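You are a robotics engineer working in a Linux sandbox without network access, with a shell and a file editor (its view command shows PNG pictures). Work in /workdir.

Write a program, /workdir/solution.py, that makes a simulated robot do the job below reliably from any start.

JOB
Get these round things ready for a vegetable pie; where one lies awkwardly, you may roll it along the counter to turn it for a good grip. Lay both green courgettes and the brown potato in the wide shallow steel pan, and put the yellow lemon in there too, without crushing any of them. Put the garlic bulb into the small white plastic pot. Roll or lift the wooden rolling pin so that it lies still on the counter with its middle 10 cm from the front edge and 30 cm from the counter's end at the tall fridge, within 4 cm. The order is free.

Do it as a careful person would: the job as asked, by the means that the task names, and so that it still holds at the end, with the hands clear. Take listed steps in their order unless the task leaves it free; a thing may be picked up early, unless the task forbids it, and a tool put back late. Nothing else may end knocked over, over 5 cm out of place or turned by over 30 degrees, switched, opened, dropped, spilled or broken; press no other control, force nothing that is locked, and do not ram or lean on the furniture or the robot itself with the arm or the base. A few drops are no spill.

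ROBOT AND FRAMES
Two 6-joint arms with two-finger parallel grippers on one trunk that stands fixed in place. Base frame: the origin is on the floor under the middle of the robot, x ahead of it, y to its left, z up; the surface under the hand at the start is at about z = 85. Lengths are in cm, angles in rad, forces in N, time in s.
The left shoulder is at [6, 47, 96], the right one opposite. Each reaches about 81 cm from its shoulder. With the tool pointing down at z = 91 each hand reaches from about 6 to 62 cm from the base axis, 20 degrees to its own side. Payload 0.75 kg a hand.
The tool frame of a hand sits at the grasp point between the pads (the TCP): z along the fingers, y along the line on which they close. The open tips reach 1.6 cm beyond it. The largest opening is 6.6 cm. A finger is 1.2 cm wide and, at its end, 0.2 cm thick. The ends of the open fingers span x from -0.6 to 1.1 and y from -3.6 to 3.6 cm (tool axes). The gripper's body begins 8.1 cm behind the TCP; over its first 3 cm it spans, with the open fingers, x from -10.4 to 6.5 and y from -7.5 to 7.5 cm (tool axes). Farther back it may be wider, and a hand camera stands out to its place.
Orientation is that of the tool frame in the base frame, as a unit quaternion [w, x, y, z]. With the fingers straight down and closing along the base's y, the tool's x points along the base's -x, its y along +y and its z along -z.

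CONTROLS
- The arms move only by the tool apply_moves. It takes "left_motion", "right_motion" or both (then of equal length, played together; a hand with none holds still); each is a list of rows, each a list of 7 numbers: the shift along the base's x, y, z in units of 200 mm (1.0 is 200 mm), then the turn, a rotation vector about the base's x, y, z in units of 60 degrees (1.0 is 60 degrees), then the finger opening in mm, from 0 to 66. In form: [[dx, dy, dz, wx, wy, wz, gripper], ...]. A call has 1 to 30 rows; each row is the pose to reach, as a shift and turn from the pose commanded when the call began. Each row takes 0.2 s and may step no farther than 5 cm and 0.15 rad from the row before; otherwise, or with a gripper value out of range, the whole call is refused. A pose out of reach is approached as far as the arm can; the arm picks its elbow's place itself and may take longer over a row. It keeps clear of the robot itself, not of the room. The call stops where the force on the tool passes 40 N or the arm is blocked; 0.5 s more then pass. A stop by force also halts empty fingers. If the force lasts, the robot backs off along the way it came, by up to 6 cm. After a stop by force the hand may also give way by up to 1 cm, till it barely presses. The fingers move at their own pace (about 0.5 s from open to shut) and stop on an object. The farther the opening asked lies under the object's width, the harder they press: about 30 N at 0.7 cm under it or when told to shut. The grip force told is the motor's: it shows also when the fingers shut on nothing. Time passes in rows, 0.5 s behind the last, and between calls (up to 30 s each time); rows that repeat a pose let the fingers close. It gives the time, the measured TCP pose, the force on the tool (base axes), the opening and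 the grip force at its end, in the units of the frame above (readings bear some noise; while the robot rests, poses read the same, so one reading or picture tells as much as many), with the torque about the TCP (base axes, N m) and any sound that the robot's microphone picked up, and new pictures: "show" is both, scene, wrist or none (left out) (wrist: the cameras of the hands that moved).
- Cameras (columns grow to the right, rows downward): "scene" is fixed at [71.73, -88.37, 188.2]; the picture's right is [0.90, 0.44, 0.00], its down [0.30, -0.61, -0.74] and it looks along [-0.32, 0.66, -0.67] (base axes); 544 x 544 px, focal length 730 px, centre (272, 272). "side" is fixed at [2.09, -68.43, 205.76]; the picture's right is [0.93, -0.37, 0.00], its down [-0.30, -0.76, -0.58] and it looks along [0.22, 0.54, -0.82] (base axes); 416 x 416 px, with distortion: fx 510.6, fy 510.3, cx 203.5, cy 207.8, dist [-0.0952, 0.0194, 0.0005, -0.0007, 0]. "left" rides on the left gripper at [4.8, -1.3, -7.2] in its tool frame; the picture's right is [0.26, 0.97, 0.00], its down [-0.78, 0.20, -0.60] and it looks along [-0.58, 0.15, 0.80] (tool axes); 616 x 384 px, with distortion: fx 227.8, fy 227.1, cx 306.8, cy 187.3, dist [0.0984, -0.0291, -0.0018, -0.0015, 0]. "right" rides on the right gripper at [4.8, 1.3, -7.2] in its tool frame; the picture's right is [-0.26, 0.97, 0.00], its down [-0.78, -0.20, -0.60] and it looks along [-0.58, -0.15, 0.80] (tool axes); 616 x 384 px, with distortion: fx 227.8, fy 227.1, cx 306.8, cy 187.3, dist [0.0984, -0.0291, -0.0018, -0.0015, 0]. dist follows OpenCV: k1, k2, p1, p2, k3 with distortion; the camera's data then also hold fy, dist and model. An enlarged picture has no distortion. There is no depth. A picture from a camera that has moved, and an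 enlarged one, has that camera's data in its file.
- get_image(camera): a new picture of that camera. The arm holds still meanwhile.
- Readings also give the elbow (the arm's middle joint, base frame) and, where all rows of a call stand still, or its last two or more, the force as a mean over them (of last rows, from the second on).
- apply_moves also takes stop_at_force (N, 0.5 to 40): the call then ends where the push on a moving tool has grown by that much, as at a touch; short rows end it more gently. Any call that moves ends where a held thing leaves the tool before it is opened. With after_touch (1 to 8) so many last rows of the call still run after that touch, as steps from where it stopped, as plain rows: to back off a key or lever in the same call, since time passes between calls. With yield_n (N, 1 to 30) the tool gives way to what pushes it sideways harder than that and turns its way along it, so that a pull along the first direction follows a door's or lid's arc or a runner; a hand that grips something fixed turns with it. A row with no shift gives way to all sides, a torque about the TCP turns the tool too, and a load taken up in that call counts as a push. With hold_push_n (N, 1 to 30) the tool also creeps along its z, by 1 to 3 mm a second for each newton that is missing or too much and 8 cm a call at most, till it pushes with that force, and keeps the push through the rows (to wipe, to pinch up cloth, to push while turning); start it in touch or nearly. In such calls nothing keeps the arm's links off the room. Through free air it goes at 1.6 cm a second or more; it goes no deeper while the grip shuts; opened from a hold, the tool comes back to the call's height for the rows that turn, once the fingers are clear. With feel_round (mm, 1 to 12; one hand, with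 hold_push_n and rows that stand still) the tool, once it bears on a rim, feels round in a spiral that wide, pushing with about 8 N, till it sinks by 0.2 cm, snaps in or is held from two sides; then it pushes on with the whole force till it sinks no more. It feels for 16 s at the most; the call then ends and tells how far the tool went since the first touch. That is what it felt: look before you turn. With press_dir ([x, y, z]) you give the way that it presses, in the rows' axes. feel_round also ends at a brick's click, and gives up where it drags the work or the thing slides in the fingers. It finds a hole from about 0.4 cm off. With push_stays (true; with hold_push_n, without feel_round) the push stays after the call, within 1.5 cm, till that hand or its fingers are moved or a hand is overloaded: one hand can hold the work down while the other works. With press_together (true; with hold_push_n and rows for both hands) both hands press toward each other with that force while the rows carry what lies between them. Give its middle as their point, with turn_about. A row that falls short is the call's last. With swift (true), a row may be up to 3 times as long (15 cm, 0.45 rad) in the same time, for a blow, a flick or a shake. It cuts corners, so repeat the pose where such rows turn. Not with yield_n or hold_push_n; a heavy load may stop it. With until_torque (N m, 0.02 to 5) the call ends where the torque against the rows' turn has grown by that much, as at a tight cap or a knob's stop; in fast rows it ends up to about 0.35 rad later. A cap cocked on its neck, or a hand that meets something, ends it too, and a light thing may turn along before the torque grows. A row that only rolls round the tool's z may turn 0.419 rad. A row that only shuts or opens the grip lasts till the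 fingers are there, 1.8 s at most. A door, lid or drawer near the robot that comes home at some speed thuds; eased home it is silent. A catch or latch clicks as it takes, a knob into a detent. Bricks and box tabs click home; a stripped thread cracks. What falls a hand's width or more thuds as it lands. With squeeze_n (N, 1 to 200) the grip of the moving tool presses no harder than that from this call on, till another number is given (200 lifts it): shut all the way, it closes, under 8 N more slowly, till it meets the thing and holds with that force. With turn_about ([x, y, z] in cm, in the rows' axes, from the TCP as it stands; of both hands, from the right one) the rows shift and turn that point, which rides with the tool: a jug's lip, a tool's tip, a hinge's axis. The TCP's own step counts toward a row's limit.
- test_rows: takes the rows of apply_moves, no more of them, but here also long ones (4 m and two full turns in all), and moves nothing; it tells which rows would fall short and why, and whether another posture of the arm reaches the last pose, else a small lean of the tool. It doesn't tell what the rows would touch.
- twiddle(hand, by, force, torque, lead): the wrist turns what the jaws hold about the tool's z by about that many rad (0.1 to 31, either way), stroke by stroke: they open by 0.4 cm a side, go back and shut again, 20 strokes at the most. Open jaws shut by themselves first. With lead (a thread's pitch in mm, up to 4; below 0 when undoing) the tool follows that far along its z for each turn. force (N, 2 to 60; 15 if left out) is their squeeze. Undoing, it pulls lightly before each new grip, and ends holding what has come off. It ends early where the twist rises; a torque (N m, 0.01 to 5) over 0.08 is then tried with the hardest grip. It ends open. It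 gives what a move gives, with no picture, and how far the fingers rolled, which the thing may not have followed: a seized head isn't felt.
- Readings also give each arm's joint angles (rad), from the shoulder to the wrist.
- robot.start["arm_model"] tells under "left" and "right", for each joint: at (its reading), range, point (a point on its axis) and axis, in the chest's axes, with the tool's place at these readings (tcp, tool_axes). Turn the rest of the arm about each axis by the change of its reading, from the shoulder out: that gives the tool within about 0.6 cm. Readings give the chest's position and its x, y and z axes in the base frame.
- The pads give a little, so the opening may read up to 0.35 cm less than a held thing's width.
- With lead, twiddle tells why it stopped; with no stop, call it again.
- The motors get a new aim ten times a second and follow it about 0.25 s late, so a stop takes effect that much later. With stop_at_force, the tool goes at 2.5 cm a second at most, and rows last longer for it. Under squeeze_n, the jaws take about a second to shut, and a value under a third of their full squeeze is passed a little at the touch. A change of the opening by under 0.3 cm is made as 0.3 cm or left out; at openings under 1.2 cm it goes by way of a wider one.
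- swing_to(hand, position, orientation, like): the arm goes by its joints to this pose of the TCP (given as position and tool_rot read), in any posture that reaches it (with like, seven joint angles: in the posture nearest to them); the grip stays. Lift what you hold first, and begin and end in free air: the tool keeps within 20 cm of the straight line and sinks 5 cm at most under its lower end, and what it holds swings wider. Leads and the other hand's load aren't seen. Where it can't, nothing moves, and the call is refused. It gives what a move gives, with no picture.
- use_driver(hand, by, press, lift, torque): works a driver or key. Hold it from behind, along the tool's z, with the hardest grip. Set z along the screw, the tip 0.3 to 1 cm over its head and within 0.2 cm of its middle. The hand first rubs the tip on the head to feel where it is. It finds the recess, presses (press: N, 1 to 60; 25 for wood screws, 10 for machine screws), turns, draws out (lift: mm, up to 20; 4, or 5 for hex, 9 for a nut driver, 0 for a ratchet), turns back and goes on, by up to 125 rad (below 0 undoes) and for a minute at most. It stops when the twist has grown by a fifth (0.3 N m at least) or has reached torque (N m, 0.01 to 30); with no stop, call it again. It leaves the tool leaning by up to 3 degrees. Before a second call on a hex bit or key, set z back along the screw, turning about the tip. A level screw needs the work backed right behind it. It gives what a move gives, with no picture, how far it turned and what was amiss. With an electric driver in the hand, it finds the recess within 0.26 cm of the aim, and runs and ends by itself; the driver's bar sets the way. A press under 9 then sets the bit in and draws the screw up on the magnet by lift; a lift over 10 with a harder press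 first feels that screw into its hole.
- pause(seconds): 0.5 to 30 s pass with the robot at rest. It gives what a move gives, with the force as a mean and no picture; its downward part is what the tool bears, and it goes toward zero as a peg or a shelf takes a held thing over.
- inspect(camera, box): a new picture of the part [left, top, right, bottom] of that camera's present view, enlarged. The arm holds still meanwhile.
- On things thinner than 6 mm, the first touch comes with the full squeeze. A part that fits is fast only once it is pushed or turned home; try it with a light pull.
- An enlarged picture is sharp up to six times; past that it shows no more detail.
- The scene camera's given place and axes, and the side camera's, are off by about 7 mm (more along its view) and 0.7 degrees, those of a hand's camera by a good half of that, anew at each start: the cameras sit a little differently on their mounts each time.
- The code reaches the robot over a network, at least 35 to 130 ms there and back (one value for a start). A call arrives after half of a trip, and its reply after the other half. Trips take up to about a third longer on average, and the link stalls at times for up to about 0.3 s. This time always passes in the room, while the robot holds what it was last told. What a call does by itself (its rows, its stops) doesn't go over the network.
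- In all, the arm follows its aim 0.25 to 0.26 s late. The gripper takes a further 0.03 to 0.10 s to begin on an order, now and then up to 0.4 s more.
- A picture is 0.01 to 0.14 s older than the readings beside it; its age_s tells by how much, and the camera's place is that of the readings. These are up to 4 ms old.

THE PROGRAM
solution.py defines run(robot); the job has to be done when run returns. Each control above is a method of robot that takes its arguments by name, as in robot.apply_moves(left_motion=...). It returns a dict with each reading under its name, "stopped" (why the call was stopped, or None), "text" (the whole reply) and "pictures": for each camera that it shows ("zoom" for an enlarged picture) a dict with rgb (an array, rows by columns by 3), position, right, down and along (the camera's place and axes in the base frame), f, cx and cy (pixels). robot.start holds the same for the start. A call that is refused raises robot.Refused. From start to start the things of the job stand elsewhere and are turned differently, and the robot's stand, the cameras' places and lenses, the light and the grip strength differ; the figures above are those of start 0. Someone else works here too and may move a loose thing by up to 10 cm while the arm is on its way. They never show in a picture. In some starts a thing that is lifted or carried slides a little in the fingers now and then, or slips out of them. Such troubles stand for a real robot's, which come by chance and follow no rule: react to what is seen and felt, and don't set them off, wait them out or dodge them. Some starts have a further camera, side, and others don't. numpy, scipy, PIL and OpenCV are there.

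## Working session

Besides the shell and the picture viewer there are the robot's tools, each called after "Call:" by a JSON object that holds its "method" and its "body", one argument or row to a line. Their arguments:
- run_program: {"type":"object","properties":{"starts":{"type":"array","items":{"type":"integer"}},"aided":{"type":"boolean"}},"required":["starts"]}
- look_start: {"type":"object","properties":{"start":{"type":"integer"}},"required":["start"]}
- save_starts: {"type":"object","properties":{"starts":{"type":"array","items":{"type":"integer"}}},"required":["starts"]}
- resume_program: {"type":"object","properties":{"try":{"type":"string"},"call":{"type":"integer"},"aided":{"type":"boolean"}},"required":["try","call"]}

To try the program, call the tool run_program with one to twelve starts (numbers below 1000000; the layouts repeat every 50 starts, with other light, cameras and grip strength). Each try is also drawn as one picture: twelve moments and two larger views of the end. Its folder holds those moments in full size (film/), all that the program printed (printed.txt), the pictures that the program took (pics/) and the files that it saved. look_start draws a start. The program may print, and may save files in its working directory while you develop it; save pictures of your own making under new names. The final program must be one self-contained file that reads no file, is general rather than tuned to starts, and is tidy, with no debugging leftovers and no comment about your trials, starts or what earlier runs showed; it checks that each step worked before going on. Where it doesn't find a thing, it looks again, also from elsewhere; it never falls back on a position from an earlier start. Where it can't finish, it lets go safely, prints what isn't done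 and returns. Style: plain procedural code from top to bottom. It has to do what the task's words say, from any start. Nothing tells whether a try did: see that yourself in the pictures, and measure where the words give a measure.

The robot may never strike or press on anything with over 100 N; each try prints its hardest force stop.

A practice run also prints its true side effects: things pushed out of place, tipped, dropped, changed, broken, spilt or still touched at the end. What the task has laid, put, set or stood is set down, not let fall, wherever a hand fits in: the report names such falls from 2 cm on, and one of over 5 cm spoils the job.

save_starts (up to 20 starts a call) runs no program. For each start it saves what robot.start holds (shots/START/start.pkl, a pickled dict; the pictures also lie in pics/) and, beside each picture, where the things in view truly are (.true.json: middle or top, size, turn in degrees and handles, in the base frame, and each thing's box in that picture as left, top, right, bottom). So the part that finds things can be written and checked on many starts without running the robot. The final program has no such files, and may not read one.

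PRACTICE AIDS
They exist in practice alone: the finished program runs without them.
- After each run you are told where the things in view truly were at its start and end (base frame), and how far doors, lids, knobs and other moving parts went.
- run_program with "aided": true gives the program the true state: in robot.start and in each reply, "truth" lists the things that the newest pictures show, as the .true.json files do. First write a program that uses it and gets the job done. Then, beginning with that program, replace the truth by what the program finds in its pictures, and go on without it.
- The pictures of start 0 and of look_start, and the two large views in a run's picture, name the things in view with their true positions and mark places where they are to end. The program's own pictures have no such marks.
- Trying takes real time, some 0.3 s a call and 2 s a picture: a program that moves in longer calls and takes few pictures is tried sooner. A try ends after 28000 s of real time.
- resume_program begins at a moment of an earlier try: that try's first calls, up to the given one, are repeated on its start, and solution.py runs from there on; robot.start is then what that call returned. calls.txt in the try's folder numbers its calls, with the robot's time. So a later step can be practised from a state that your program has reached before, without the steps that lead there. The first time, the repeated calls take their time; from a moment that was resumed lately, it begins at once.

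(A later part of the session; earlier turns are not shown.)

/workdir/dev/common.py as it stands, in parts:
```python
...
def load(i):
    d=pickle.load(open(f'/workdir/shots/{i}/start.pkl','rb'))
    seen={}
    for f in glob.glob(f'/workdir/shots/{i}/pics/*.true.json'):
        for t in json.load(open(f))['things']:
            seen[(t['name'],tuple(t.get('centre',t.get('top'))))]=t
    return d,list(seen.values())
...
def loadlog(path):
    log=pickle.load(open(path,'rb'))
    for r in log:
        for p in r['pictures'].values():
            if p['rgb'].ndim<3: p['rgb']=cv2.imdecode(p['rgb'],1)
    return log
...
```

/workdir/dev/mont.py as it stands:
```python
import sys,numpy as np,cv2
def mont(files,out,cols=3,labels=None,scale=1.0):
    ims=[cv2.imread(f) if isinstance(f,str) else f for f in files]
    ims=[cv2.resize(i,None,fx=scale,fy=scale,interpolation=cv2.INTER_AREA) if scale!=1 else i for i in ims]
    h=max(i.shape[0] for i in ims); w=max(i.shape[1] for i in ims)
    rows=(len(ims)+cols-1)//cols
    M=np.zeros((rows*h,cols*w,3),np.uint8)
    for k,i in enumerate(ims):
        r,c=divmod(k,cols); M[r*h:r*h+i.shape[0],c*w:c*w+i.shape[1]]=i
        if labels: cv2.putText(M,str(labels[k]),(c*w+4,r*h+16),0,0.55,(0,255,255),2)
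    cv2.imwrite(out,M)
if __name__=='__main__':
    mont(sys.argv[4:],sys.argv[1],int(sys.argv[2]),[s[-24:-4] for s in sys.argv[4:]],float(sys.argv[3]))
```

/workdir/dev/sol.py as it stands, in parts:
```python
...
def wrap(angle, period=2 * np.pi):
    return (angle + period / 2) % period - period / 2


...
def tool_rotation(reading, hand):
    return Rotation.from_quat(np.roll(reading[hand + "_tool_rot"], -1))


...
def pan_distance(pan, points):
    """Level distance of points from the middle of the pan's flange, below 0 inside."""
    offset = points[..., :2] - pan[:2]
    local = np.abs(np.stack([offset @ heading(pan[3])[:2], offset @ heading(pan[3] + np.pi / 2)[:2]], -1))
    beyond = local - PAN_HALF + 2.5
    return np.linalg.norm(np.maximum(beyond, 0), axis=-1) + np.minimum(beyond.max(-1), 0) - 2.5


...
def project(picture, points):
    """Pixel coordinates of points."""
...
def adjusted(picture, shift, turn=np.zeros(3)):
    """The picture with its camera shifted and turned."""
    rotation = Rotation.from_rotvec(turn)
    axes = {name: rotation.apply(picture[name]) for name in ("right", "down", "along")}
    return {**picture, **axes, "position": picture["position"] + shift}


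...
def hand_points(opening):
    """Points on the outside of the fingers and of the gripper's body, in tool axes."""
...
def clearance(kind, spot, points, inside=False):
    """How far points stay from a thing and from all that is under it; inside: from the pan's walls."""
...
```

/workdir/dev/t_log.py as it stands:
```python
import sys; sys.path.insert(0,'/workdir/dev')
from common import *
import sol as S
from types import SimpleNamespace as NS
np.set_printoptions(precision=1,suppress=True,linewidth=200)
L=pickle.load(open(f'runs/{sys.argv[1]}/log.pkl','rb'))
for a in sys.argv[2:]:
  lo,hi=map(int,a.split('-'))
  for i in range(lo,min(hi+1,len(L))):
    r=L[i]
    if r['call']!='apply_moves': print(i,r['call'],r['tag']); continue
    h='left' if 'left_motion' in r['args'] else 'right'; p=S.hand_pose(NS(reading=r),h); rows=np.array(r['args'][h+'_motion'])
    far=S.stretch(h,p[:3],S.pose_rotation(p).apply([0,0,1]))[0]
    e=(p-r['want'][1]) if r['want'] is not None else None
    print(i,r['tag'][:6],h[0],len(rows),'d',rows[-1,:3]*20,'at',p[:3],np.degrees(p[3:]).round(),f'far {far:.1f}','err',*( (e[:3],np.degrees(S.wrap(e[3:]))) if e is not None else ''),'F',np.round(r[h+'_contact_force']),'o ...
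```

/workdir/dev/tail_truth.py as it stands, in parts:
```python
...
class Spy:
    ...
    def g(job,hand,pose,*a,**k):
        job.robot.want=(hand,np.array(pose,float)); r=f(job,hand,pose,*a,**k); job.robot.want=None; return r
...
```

```bash
cd /workdir; python3 - <<'E'
import pickle,numpy as np
L=pickle.load(open('runs/010_start57/log.pkl','rb'))
print([i for i,r in enumerate(L) if r['tag']=='garlic'])
E
python3 dev/t_log.py 010_start57 37-57 | cut -c1-200; echo; python3 dev/t_log.py 010_start68 124-148 | cut -c1-200
```

```text
[36, 37, 38, 39, 40, 41, 42, 43, 44, 45, 46, 47, 48, 49, 50, 51]
37 garlic l 7 d [ 0.6  0.1 -8.4] at [46.8 50.6 92.7] [-4.  0. -1.] far 44.0 err [0.4 0.2 0.6] [ 0.4  0.3 -0.7] F [4. 0. 8.] op 6.6 0.0  
38 garlic l 4 d [-0.4 -0.2 -2.1] at [46.3 50.3 90.5] [-4.  0. -0.] far 42.8 err [-0.1 -0.1 -0.1] [ 0.2  0.2 -0.3] F [3. 0. 7.] op 6.6 0.0  
39 garlic l 2 d [ 0.1  0.1 -1.7] at [46.4 50.2 88.9] [-5. -0.  0.] far 42.6 err [ 0.  -0.2  0.1] [-0.6 -0.4  0.2] F [ 4. -1.  7.] op 6.6 0.1  
40 garlic l 2 d [-0.   0.2 -1.3] at [46.4 50.4 87.5] [-4. -0. -0.] far 42.1 err [ 0.1 -0.  -0.1] [-0.2 -0.3 -0.1] F [ 4. -0.  7.] op 6.6 0.1  
41 garlic l 3 d [0. 0. 0.] at [46.3 50.4 87.2] [-4. -0.  0.] far 42.1 err F [-3. -0.  4.] op 4.69 9.9  
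42 garlic l 10 d [ 0.   0.  11.9] at [46.2 50.5 97.4] [-4. -0.  3.] far 46.4 err F [ -1.   0. -10.] op 4.69 9.9  
43 garlic l 6 d [ 9.4 -0.1 -1. ] at [55.5 50.7 97.5] [ 4. -0.  0.] far 54.2 err [-0.4  0.3 -0.5] [-0.2 -0.4  0.4] F [-24.  -1.  -7.] op 4.69 10.4  
44 get_image garlic
45 garlic l 2 d [ 0.4 -0.3 -0.7] at [55.9 50.2 97. ] [4. 0. 0.] far 54.4 err [-0.  -0.2  0.1] [0.4 0.  0.5] F [-23.  -1.  -5.] op 4.69 9.5  
46 garlic l 4 d [ 0.   0.2 -2.6] at [56.3 50.3 94.9] [ 4. -0. -1.] far 53.6 err [ 0.3 -0.1  0.5] [-0.1 -0.1 -0.8] F [ 5. -1.  7.] op 4.69 9.8  
47 garlic l 4 d [-0.3  0.1 -2.3] at [55.9 50.4 92.6] [ 4. -0. -0.] far 52.7 err [-0. -0.  0.] [-0.1 -0.1 -0.2] F [ 6. -0.  6.] op 4.69 10.0  
48 garlic l 2 d [ 0.   0.  -1.5] at [56.  50.4 91. ] [ 4. -0. -0.] far 52.2 err [ 0.   0.  -0.1] [-0.1 -0.  -0.3] F [ 6. -1.  6.] op 4.69 10.5  
49 garlic l 2 d [-0.  -0.  -1.1] at [55.9 50.5 90. ] [4. 0. 0.] far 52.0 err [-0.1  0.1  0.1] [-0.1  0.4  0.3] F [5. 1. 7.] op 4.69 9.7  
50 garlic l 3 d [0. 0. 0.] at [55.8 50.5 89.8] [4. 0. 0.] far 52.0 err F [-1.  2.  6.] op 4.86 0.0  
51 garlic l 8 d [0.  0.  8.1] at [55.9 50.5 95.6] [4. 0. 3.] far 54.8 err F [-4. -1. -8.] op 4.9 0.1  
52 park l 22 d [-48.5 -24.9  13.9] at [  7.7  25.3 111.9] [-88.  -1.   0.] far 42.1 err [ 0.7 -0.7 -0.1] [ 1.9 -0.6  0.3] F [  3. -11.   7.] op 4.91 0.0  
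53 park l 1 d [-0.6  0.4  0.2] at [  7.   25.7 112.2] [-90.  -0.   0.] far 42.0 err [ 0.  -0.3  0.2] [ 0.2 -0.2  0.2] F [  2. -12.   7.] op 4.91 0.1  
54 get_image survey
55 inspect survey
56 inspect survey
57 inspect survey

124 inspect survey
125 inspect survey
126 first  r 19 d [ 48.9  10.7 -12.5] at [ 55.5 -15.3  99.1] [ 55.   0. -22.] far 56.3 err [-0.4 -0.  -0.5] [0.  0.3 0.1] F [-22. -12.  -7.] op 6.6 0.1  
127 first  r 7 d [ 2.2  2.6 -7.4] at [ 57.7 -13.   91.5] [ 55.   0. -22.] far 57.0 err [ 0.  -0.3 -0.2] [-0.   0.4  0.5] F [-20. -13.  -2.] op 6.6 0.0  
128 first  r 2 d [ 0.3  0.7 -1.2] at [ 58.1 -12.3  90.2] [ 55.   0. -22.] far 57.1 err [ 0.  -0.1 -0.1] [-0.  0.  0.] F [-21. -12.  -1.] op 6.6 0.1  
129 first  r 2 d [ 0.3  0.6 -1.6] at [ 58.4 -11.6  88.7] [ 55.  -0. -22.] far 57.4 err [-0.   0.   0.1] [-0.1 -0.  -0.1] F [-20. -14.   0.] op 6.6 0.1  
130 first  r 2 d [ 0.3  0.3 -1.2] at [ 58.6 -11.4  87.5] [ 55.  -0. -22.] far 57.5 err [-0.  -0.1  0. ] [-0.1 -0.1  0.1] F [-22. -14.   1.] op 6.6 0.1  
131 first  r 3 d [0. 0. 0.] at [ 58.8 -11.2  87.5] [ 55.  -0. -22.] far 57.5 err F [-17. -11.  -0.] op 3.85 16.7  
132 first  r 10 d [-2.2 -1.3 10.9] at [ 56.6 -12.4  94.9] [ 55.   1. -19.] far 58.0 err F [  4.   1. -11.] op 3.85 15.9  
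133 first  r 22 d [-17.9   6.5  -1. ] at [39.2 -5.9 95.3] [105.   2. -21.] far 52.7 err [ 0.2 -0.2 -2.7] [-0.3  2.4  1.1] F [18. 17. -2.] op 3.85 16.0  
134 get_image first courgette
135 first  r 2 d [-0.2  0.2 -0.8] at [38.8 -6.  94.5] [105.   1. -22.] far 51.7 err [-0.2 -0.2  0.1] [0.  0.8 0.3] F [20. 16. -2.] op 3.85 16.7  
136 first  r 4 d [ 0.2  0.2 -2.6] at [38.9 -5.8 93. ] [105.  -1. -23.] far 50.6 err [-0.1 -0.   1. ] [ 0.2 -1.2 -0.7] F [12.  9. -1.] op 3.85 15.6  
137 first  r 4 d [ 0.1  0.  -2.8] at [38.9 -5.7 91.5] [105.  -1. -23.] far 50.2 err [-0.1  0.   1.4] [ 0.  -1.3 -0.6] F [-0. -0.  3.] op 3.85 16.3  
138 first  r 7 d [0.  0.  7.2] at [38.8 -5.6 95.8] [105.   1. -22.] far 52.5 err F [  1.   1. -12.] op 3.85 16.0  
139 first  r 22 d [17.8 -7.  -1. ] at [ 56.5 -12.6  97.3] [ 55.   0. -22.] far 57.8 err [-0.3 -0.1 -0.7] [-0.1  0.4  0.7] F [-8. -5.  0.] op 3.85 15.8  
140 first  r 6 d [ 1.1  0.6 -2.8] at [ 57.5 -11.9  94.3] [ 55.  -0. -22.] far 57.9 err [-0.1  0.  -0.2] [0.3 0.2 0.2] F [-6. -4.  0.] op 3.85 15.7  
141 first  r 4 d [ 0.6  0.3 -2.3] at [ 58.2 -11.6  92.5] [ 55.  -1. -23.] far 57.8 err [0.1 0.1 0.5] [ 0.3 -0.2 -0.6] F [2. 2. 4.] op 3.85 15.8  
142 first  r 4 d [ 0.2  0.1 -2.3] at [ 58.5 -11.5  90.2] [ 55.  -0. -23.] far 57.6 err [ 0.1 -0.   0. ] [-0.2 -0.1 -0.2] F [3. 2. 4.] op 3.85 15.7  
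143 first  r 2 d [ 0.1  0.2 -1.5] at [ 58.6 -11.4  88.6] [ 55.  -1. -22.] far 57.5 err [-0.  -0.1 -0.1] [-0.3 -0.2  0. ] F [4. 2. 4.] op 3.85 15.7  
144 first  r 2 d [ 0.2  0.2 -1.1] at [ 58.7 -11.2  87.5] [ 55.  -0. -22.] far 57.6 err [-0.  0.  0.] [0.2 0.3 0.1] F [-24. -15.   1.] op 3.85 16.0  
145 first  r 3 d [0. 0. 0.] at [ 58.8 -11.2  87.4] [ 55.  -0. -22.] far 57.6 err F [-12.  -8.   3.] op 4.85 0.0  
146 first  r 8 d [-1.3 -0.8  7.5] at [ 57.4 -12.   92. ] [ 55.   1. -20.] far 57.9 err F [ 0. -0. -8.] op 4.85 0.1  
147 park r 2 d [-0.6 -0.4  2.6] at [ 56.8 -12.3  94.7] [ 55.   1. -20.] far 58.0 err F [ 0. -0. -8.] op 4.85 0.1  
148 park r 22 d [-43.   -5.6  10.4] at [ 14.  -17.2 107.9] [82.  0. -5.] far 43.2 err [ 7.   8.8 -4.1] [-8.4  0.  -4.7] F [ 4. 12.  4.] op 6.6 0.1  
```

```bash
cd /workdir; python3 dev/t_log.py 010_start61 122-136 222-236 | cut -c1-200; echo; python3 dev/t_log.py 010_start67 146-166 | cut -c1-200
```

```text
122 inspect survey
123 inspect survey
124 second l 15 d [ 36.7 -13.3 -11.6] at [ 43.3  12.9 100.4] [12. -0. -0.] far 56.1 err [-0.4  0.2  0. ] [-0.4 -0.3 -0.2] F [-19.  16.  -8.] op 6.59 0.1  
125 second l 7 d [ 1.9 -1.5 -8.5] at [45.4 11.3 92.3] [12.  0.  0.] far 55.6 err [ 0.1 -0.   0.4] [-0.1  0.   0. ] F [-1. -1.  6.] op 6.59 0.1  
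126 second l 2 d [-0.1  0.  -1.9] at [45.4 11.3 90.5] [12. -0. -0.] far 54.9 err [ 0.1 -0.   0.1] [ 0.3 -0.4 -0.2] F [ 3. -3.  5.] op 6.59 0.0  
127 second l 2 d [-0.1  0.  -1.9] at [45.3 11.4 88.6] [12.  0. -0.] far 54.5 err [0.  0.1 0. ] [ 0.3  0.1 -0. ] F [ 3. -2.  5.] op 6.59 0.1  
128 second l 2 d [-0.  -0.1 -1.2] at [45.3 11.4 87.4] [12.  0. -0.] far 54.3 err [0.1 0.  0. ] [ 0.1  0.1 -0. ] F [ 4. -2.  7.] op 6.59 0.1  
129 second l 3 d [0. 0. 0.] at [45.3 11.4 87.2] [12.  0.  0.] far 54.2 err F [-7.  6.  5.] op 3.69 15.7  
130 second l 11 d [-1.3  1.2 12.1] at [44.  12.6 96.3] [12.  3.  2.] far 56.3 err F [  1.  -1. -11.] op 3.67 16.1  
131 second l 19 d [-7.1 -0.6 -1. ] at [36.9 11.9 96.3] [-104.   -3.    1.] far 52.1 err [-0.   0.2 -1.7] [ 0.6 -3.4  1.3] F [ 17. -19.   0.] op 3.67 15.1  
132 get_image second courgette
133 second l 4 d [ 0.  -0.2 -2. ] at [36.9 11.8 94.3] [-105.   -0.   -1.] far 50.3 err [-0.   0.1  0.1] [-0.2 -0.3 -0.5] F [ 17. -18.  -2.] op 3.67 16.2  
134 second l 4 d [ 0.  -0.1 -2.6] at [36.9 11.7 92.8] [-105.    1.   -1.] far 49.4 err [-0.1  0.   1.1] [-0.2  1.  -0.8] F [ 8. -9.  1.] op 3.67 15.6  
135 second l 4 d [ 0.1 -0.  -2.9] at [36.9 11.7 90.9] [-105.    1.   -0.] far 48.9 err [-0.  -0.   0.9] [-0.2  1.1 -0.3] F [-2.  1.  2.] op 3.67 15.8  
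136 second l 8 d [0.  0.  8.5] at [36.9 11.7 96.7] [-105.   -1.    1.] far 51.8 err F [  1.  -1. -12.] op 3.67 15.8  
222 inspect survey
223 inspect survey
224 inspect survey
225 rollin l 13 d [ 20.  -33.8 -12.3] at [26.7 -7.3 99.5] [-90.   9. -21.] far 54.9 err [-0.3  0.5 -0.2] [-0.4 -1.3  0.9] F [-8. 19. -5.] op 6.54 0.1  
226 rollin l 7 d [ 1.7 -3.7 -7.6] at [ 28.4 -11.   91.8] [-90.  10. -22.] far 55.9 err [ 0.1  0.  -0.1] [-0.3 -0.1  0.2] F [-10.  23.  -1.] op 6.15 0.0  
227 rollin l 2 d [ 0.2 -0.6 -1.3] at [ 28.7 -11.5  90.6] [-90.  10. -22.] far 56.2 err [0.  0.1 0.1] [-0.3 -0.2  0.3] F [-8. 23. -1.] op 6.15 0.1  
228 rollin l 2 d [ 0.3 -0.7 -1.7] at [ 29.  -12.3  88.8] [-90.  10. -22.] far 56.4 err [ 0.1 -0.  -0.1] [ 0.2  0.1 -0.4] F [-8. 23.  0.] op 6.15 0.0  
229 rollin l 2 d [ 0.1 -0.4 -1. ] at [ 29.3 -12.7  87.9] [-90.  10. -22.] far 56.7 err [ 0.2 -0.   0. ] [ 0.   0.2 -0.3] F [-9. 26. -2.] op 6.15 0.0  
230 rollin l 3 d [0. 0. 0.] at [ 29.3 -12.8  87.8] [-90.  10. -22.] far 56.8 err F [-9. 26. -0.] op 5.0 22.0  
231 rollin l 11 d [-1.1  3.  12.9] at [ 28.7 -11.3  87.8] [-90.   9. -18.] far 56.8 err F [-2.  8.  0.] op 5.0 21.9 STOP 
232 rollin l 12 d [-1.2  3.3 13.2] at [ 28.3 -10.2  87.9] [-91.   7. -15.] far 56.8 err F [ 1. -5.  1.] op 5.0 22.2 STOP 
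233 rollin l 12 d [-1.3  3.4 13.1] at [27.6 -8.4 88. ] [-91.   5. -10.] far 56.7 err F [-1.  3. -1.] op 5.0 21.9 STOP 
234 rollin l 9 d [-0.8  2.   9. ] at [26.8 -6.5 94. ] [-91.   4.  -7.] far 57.3 err F [  1.  -2. -15.] op 5.0 22.6  
235 rollin l 16 d [ 1.9 -4.8 -1. ] at [ 28.7 -11.4  96.3] [-90.  11. -23.] far 57.3 err [-0.  -0.2  0.3] [-0.   0.2 -0.5] F [ 1. -5.  3.] op 5.0 22.3  
236 rollin l 2 d [ 0.1 -0.1 -1.5] at [ 28.8 -11.6  94.8] [-90.  10. -22.] far 57.2 err [-0.  -0.1 -0. ] [-0.  -0.2 -0.2] F [ 1. -4.  2.] op 5.0 22.3  

146 inspect survey
147 inspect survey
148 inspect survey
149 first  l 15 d [ 33.2 -30.7 -14.5] at [39.8 -4.5 97.1] [-76.   9. -36.] far 52.4 err [-0.4  0.3 -0.4] [-0.9 -1.   0.7] F [-11.  15.  -1.] op 6.54 0.0  
150 first  l 7 d [ 2.9 -4.9 -6.3] at [42.9 -9.3 91.2] [-75.  10. -37.] far 55.9 err [0.3 0.1 0.3] [ 0.2  0.3 -0.5] F [-14.  20.  -0.] op 5.36 0.1  
151 first  l 2 d [ 0.1 -0.9 -1.5] at [ 43.1 -10.4  90.1] [-75.  10. -38.] far 56.7 err [ 0.1 -0.2  0.4] [ 0.1  0.4 -0.8] F [-13.  21.   3.] op 5.36 0.2  
152 first  l 4 d [ 0.5 -0.8 -1.8] at [ 43.6 -11.4  89.6] [-75.  11. -38.] far 57.5 err [-0.  -0.2  1.3] [ 0.1  0.8 -1.3] F [-14.  20.   9.] op 5.36 0.1  
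153 first  l 4 d [ 0.4 -0.4 -2.3] at [ 43.6 -12.3  88. ] [-75.   9. -37.] far 58.3 err [-0.4 -0.4  0.7] [-0.3 -0.6 -0.5] F [-16.  20.  15.] op 5.1 0.1  
154 first  l 3 d [0. 0. 0.] at [ 43.2 -12.5  87.8] [-75.   9. -37.] far 58.4 err F [-16.  21.  13.] op 3.52 16.8  
155 first  l 13 d [-1.6  2.4 15.4] at [ 42.1 -10.   87.9] [-76.   6. -29.] far 58.4 err F [ 11. -16.   3.] op 3.45 17.1 STOP 
156 first  l 11 d [-1.7  2.5 13.1] at [40.8 -7.7 98.2] [-77.   5. -27.] far 59.3 err F [  2.  -2. -11.] op 3.43 16.2  
157 first  l 22 d [10.4 10.3 -0.6] at [ 50.8   2.7 101. ] [-63.   3. -33.] far 56.8 err [-12.   -9.8   1. ] [-13.6   3.1   4. ] F [-5.  5. -1.] op 3.43 16.5  
158 first  l 21 d [12.1  9.7 -0.4] at [ 62.9  12.2 100.8] [-49.   0. -37.] far 59.0 err [ 0.  -0.3  0.8] [ 0.2  0.1 -0.2] F [ 0. -1.  3.] op 3.43 16.2  
159 get_image first courgette
160 first  l 8 d [ 1.  -0.3 -5. ] at [63.9 11.9 95.9] [-49.   0. -37.] far 58.4 err [-0.  -0.1  0.1] [ 0.1  0.1 -0.2] F [ 4. -1.  5.] op 3.43 16.7  
161 first  l 4 d [ 0.5 -0.2 -2.6] at [64.2 11.8 92.8] [-49.  -1. -37.] far 58.3 err [-0.2  0.1 -0.5] [-0.1 -0.5  0.5] F [-22.  11.  -2.] op 3.43 16.5  
162 first  l 2 d [ 0.4 -0.2 -1.3] at [64.7 11.7 91.7] [-49.   0. -37.] far 58.3 err [0.1 0.  0.3] [-0.2  0.2 -0.4] F [ 5. -2.  3.] op 3.43 16.2  
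163 first  l 2 d [ 0.1 -0.1 -1.8] at [64.8 11.7 90. ] [-49.   0. -37.] far 58.0 err [0.1 0.2 0. ] [ 0.2  0.3 -0.4] F [-5.  2.  2.] op 3.43 16.6  
164 first  l 2 d [ 0.  -0.2 -1.2] at [64.7 11.7 88.4] [-49.  -0. -36.] far 58.0 err [-0.2  0.2 -0.3] [ 0.3 -0.3  0.6] F [-26.  14.  -0.] op 3.43 16.1  
165 first  l 3 d [0. 0. 0.] at [64.8 11.6 88.6] [-49.   0. -37.] far 58.1 err F [-22.  12.   0.] op 4.42 0.1  
166 first  l 8 d [-1.3  0.7  8.6] at [63.8 12.1 94.2] [-49.  -1. -34.] far 58.8 err F [  0.  -0. -10.] op 4.42 0.0  
```

```bash
cd /workdir; cat > dev/t_gap.py <<'E'
import sys; sys.path.insert(0,'/workdir/dev')
from common import *
import sol as S
from types import SimpleNamespace as NS
np.set_printoptions(precision=1,suppress=True,linewidth=200)
def tr(T,n):
    t=[t for t in T or [] if t['name']==n]
    return np.r_[t[0]['centre'][:2],91.5,np.radians(t[0]['yaw'])] if t else None
out=[]
for f in sorted(glob.glob(sys.argv[1])):
    L=pickle.load(open(f,'rb')); sv=[i for i,r in enumerate(L) if r.get('look')=='survey']
    for a,b in zip(sv,sv[1:]):
        p0,p1=tr(L[a]['truth'],'wide steel pan'),tr(L[b]['truth'],'wide steel pan'); best={}
        for i in range(a,b):
            r=L[i]
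            if r['call']!='apply_moves': continue
            h='left' if 'left_motion' in r['args'] else 'right'; hp=S.hand_points(r[h+'_opening']); P=r[h+'_position']+S.tool_rotation(r,h).apply(hp)
            ins=S.pan_distance(p0,P[0])<0; g=S.clearance('pan',p0,P,ins)
            for part,m in(('body',hp[:,2]<-6),('fing',hp[:,2]>=-6)):
                k=np.where(m,g,99).argmin()
                if part not in best or g[k]<best[part][0]: best[part]=(g[k],i,hp[k],ins)
        d=np.linalg.norm(p1[:2]-p0[:2])+16*abs(S.wrap(p1[3]-p0[3]))
        if d>0.35 or min(best['body'][0],best['fing'][0])<0.7: print(f[9:16],f'moved {d:.1f}',*[f"{k} {v[0]:.1f}@{v[1]} {v[2]} {'in' if v[3] else 'out'}" for k,v in best.items()],L[a+5]['tag'])
E
python3 dev/t_gap.py 'runs/010*/log.pkl'
```

```text
start53 moved 0.0 body 0.4@117 [ 6.3 -2.  -7.8] in fing 1.0@118 [ 1.8  5.3 -4.8] in lemon
start53 moved 0.0 body 4.5@176 [ 2.2  7.5 -8.1] out fing 0.5@185 [ 1.8  5.3 -3.2] out rolling pin
start57 moved 0.0 body 0.6@121 [ 4.6  2.  -6.6] in fing 1.4@121 [-1.2  5.4 -4.8] in lemon
start60 moved 0.8 body -0.0@121 [ 6.3  2.  -7.8] in fing 1.0@121 [ 1.6 -4.8 -2. ] in lemon
start61 moved 0.5 body 0.8@116 [ 4.6 -2.  -6.6] in fing 0.5@116 [ 1.8 -5.7 -3.2] in potato
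start61 moved 0.0 body 3.6@241 [ 6.3  2.  -7.8] out fing 0.6@229 [ 1.8  5.5 -3.2] out rolling pin
start61 moved 0.0 body 3.1@264 [ 6.3  2.  -7.8] out fing 0.1@253 [ 1.8  5.5 -3.2] out rolling pin
start67 moved 3.0 body 1.0@153 [ 4.6  2.  -6.6] out fing 0.1@155 [ 1.8  4.1 -4.8] out first courgette
```

```bash
cd /workdir; ls runs/010_start67/film; python3 - <<'E'
import sys; sys.path.insert(0,'/workdir/dev')
from common import *
import sol as S
L=loadlog('runs/010_start67/log.pkl')
ims=[L[i]['pictures']['left']['rgb'][...,::-1] for i in(149,150)]
# hand model over calibration zooms
cal=L[0]['cal'][0]; last=None
for i,r in enumerate(L[:30]):
    if r['call']=='apply_moves': last=r
    if r['call']=='inspect' and len(ims)<6 and i in(6,10,17,21):
        h='left' if 'left_motion' in last['args'] else 'right'; p=S.adjusted(r['pictures']['zoom'],*cal); im=p['rgb'][...,::-1].copy()
        im=np.clip(im.astype(float)**.7*255**.3,0,255).astype(np.uint8)
        for q in S.project(p,last[h+'_position']+S.tool_rotation(last,h).apply(S.hand_points(last[h+'_opening']))): cv2.circle(im,tuple(np.round(q).astype(int)),3,(0,255,255),-1)
        ims.append(im)
print([ (i,r['call']) for i,r in enumerate(L[:26]) if r['call']=='inspect'],len(ims))
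mont(ims,'dev/a.jpg',3)
E
```

```text
00_0s.png
01_29s.png
02_58s.png
03_84s.png
04_107s.png
05_134s.png
06_161s.png
07_191s.png
08_237s.png
09_274s.png
10_349s.png
11_395s.png
[(5, 'inspect'), (7, 'inspect'), (10, 'inspect'), (12, 'inspect'), (16, 'inspect'), (18, 'inspect'), (21, 'inspect'), (23, 'inspect')] 4
```

View /workdir/dev/a.jpg

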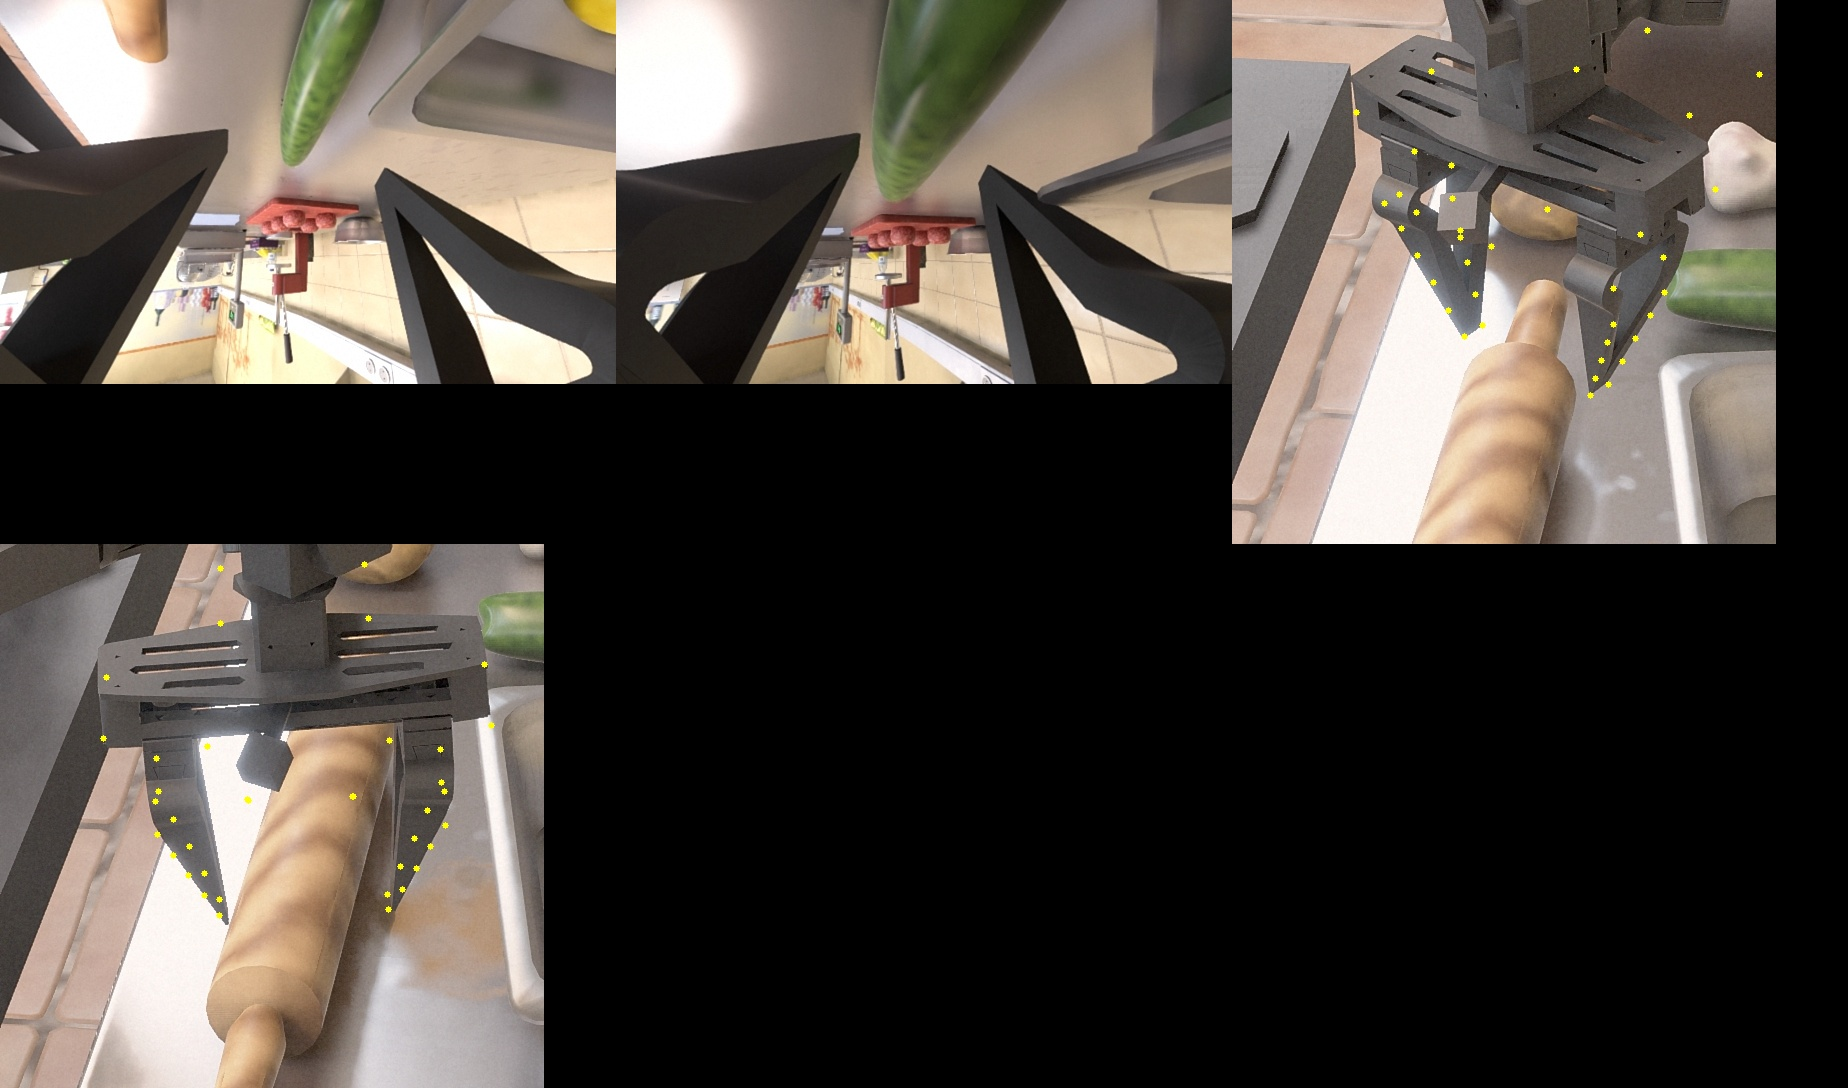

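```bash
cd /workdir; python3 - <<'E'
import sys; sys.path.insert(0,'/workdir/dev')
from common import *
import sol as S
np.set_printoptions(precision=1,suppress=True,linewidth=200)
R=[]
for f in sorted(glob.glob('runs/010*/log.pkl')):
    L=pickle.load(open(f,'rb')); cmd={h:np.array(L[0][h+'_position'],float) for h in S.HANDS}
    for i,r in enumerate(L):
        if r['call']!='apply_moves': continue
        h='left' if 'left_motion' in r['args'] else 'right'; rows=np.array(r['args'][h+'_motion']); cmd[h]=cmd[h]+rows[-1,:3]*20
        if r['stopped']: cmd[h]=np.array(r[h+'_position'],float); continue
        if rows[-1,2]<0 and len(rows)<9 and r['want'] is not None and r['tag'] not in('park','cal','search','verify'):
            held=r[h+'_finger_force']>5; last=L[i+1]['call']=='apply_moves' and not np.any(np.array(list(L[i+1]['args'].values())[0])[-1,:6])
            R.append((held,last,r[h+'_position'][2]-cmd[h][2],r[h+'_contact_force'][2],r[h+'_position'][2]-r['want'][1][2],int(f[14:16]),i))
R=np.array(R,float)
for held in(0,1):
  for last in(0,1):
    m=(R[:,0]==held)&(R[:,1]==last); print('held',held,'last',last,m.sum(),*[n+str(np.percentile(R[m,k],[0,10,50,90,99,100])) for n,k in(('lag',2),('Fz',3),('err',4))])
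print(R[(R[:,3]>8.5)|(R[:,2]>1.3)])
E
```

```text
held 0 last 0 244 lag[-0.8 -0.6  0.4  0.8  1.7  1.9] Fz[-3.1 -0.9  5.9  7.3  8.4  8.9] err[-0.5 -0.1  0.   0.5  0.6  1.3]
held 0 last 1 80 lag[-0.9 -0.6  0.4  0.8  1.9  2.4] Fz[-1.5  0.5  5.8  7.3  9.9 14.6] err[-0.5 -0.2 -0.   0.1  0.3  0.7]
held 1 last 0 365 lag[-2.8 -1.2 -0.3  0.4  1.2  1.7] Fz[-8.7 -3.8  2.6  5.4  6.3  7.1] err[-2.8 -0.4  0.   0.7  1.4  2.1]
held 1 last 1 80 lag[-1.3 -0.6  0.   0.5  1.4  1.7] Fz[-2.8  1.   4.2  6.5  9.8 11. ] err[-0.4 -0.1  0.1  0.3  0.6  1. ]
[[  0.    0.    0.7   8.9   0.   60.   60. ]
 [  0.    1.    0.8   8.6   0.   61.  105. ]
 [  0.    0.    1.4   5.2   0.5  61.  296. ]
 [  0.    0.    1.5   6.4   0.1  61.  297. ]
 [  0.    0.    1.5   5.   -0.   61.  298. ]
 [  0.    1.    1.4   5.9  -0.   61.  299. ]
 [  1.    1.    1.4   3.8   0.1  61.  308. ]
 [  1.    1.    0.1  11.    0.1  66.  117. ]
 [  0.    0.    0.8   8.6   0.1  67.   61. ]
 [  1.    1.    0.3   8.8   0.2  67.   71. ]
 [  0.    0.    1.7   8.9   1.3  67.  152. ]
 [  0.    1.    2.4  14.6   0.7  67.  153. ]
 [  0.    0.    1.8   6.2   0.3  67.  175. ]
 [  0.    0.    1.9   5.9   0.1  67.  176. ]
 [  0.    0.    1.8   6.7  -0.   67.  177. ]
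 [  0.    1.    1.8   6.9  -0.   67.  178. ]
 [  1.    0.    1.7   2.7   0.4  67.  185. ]
 [  1.    0.    1.6   2.2  -0.   67.  186. ]
 [  1.    1.    1.7   3.5   0.   67.  187. ]
 [  1.    1.   -0.1   9.5  -0.1  68.   71. ]]
```

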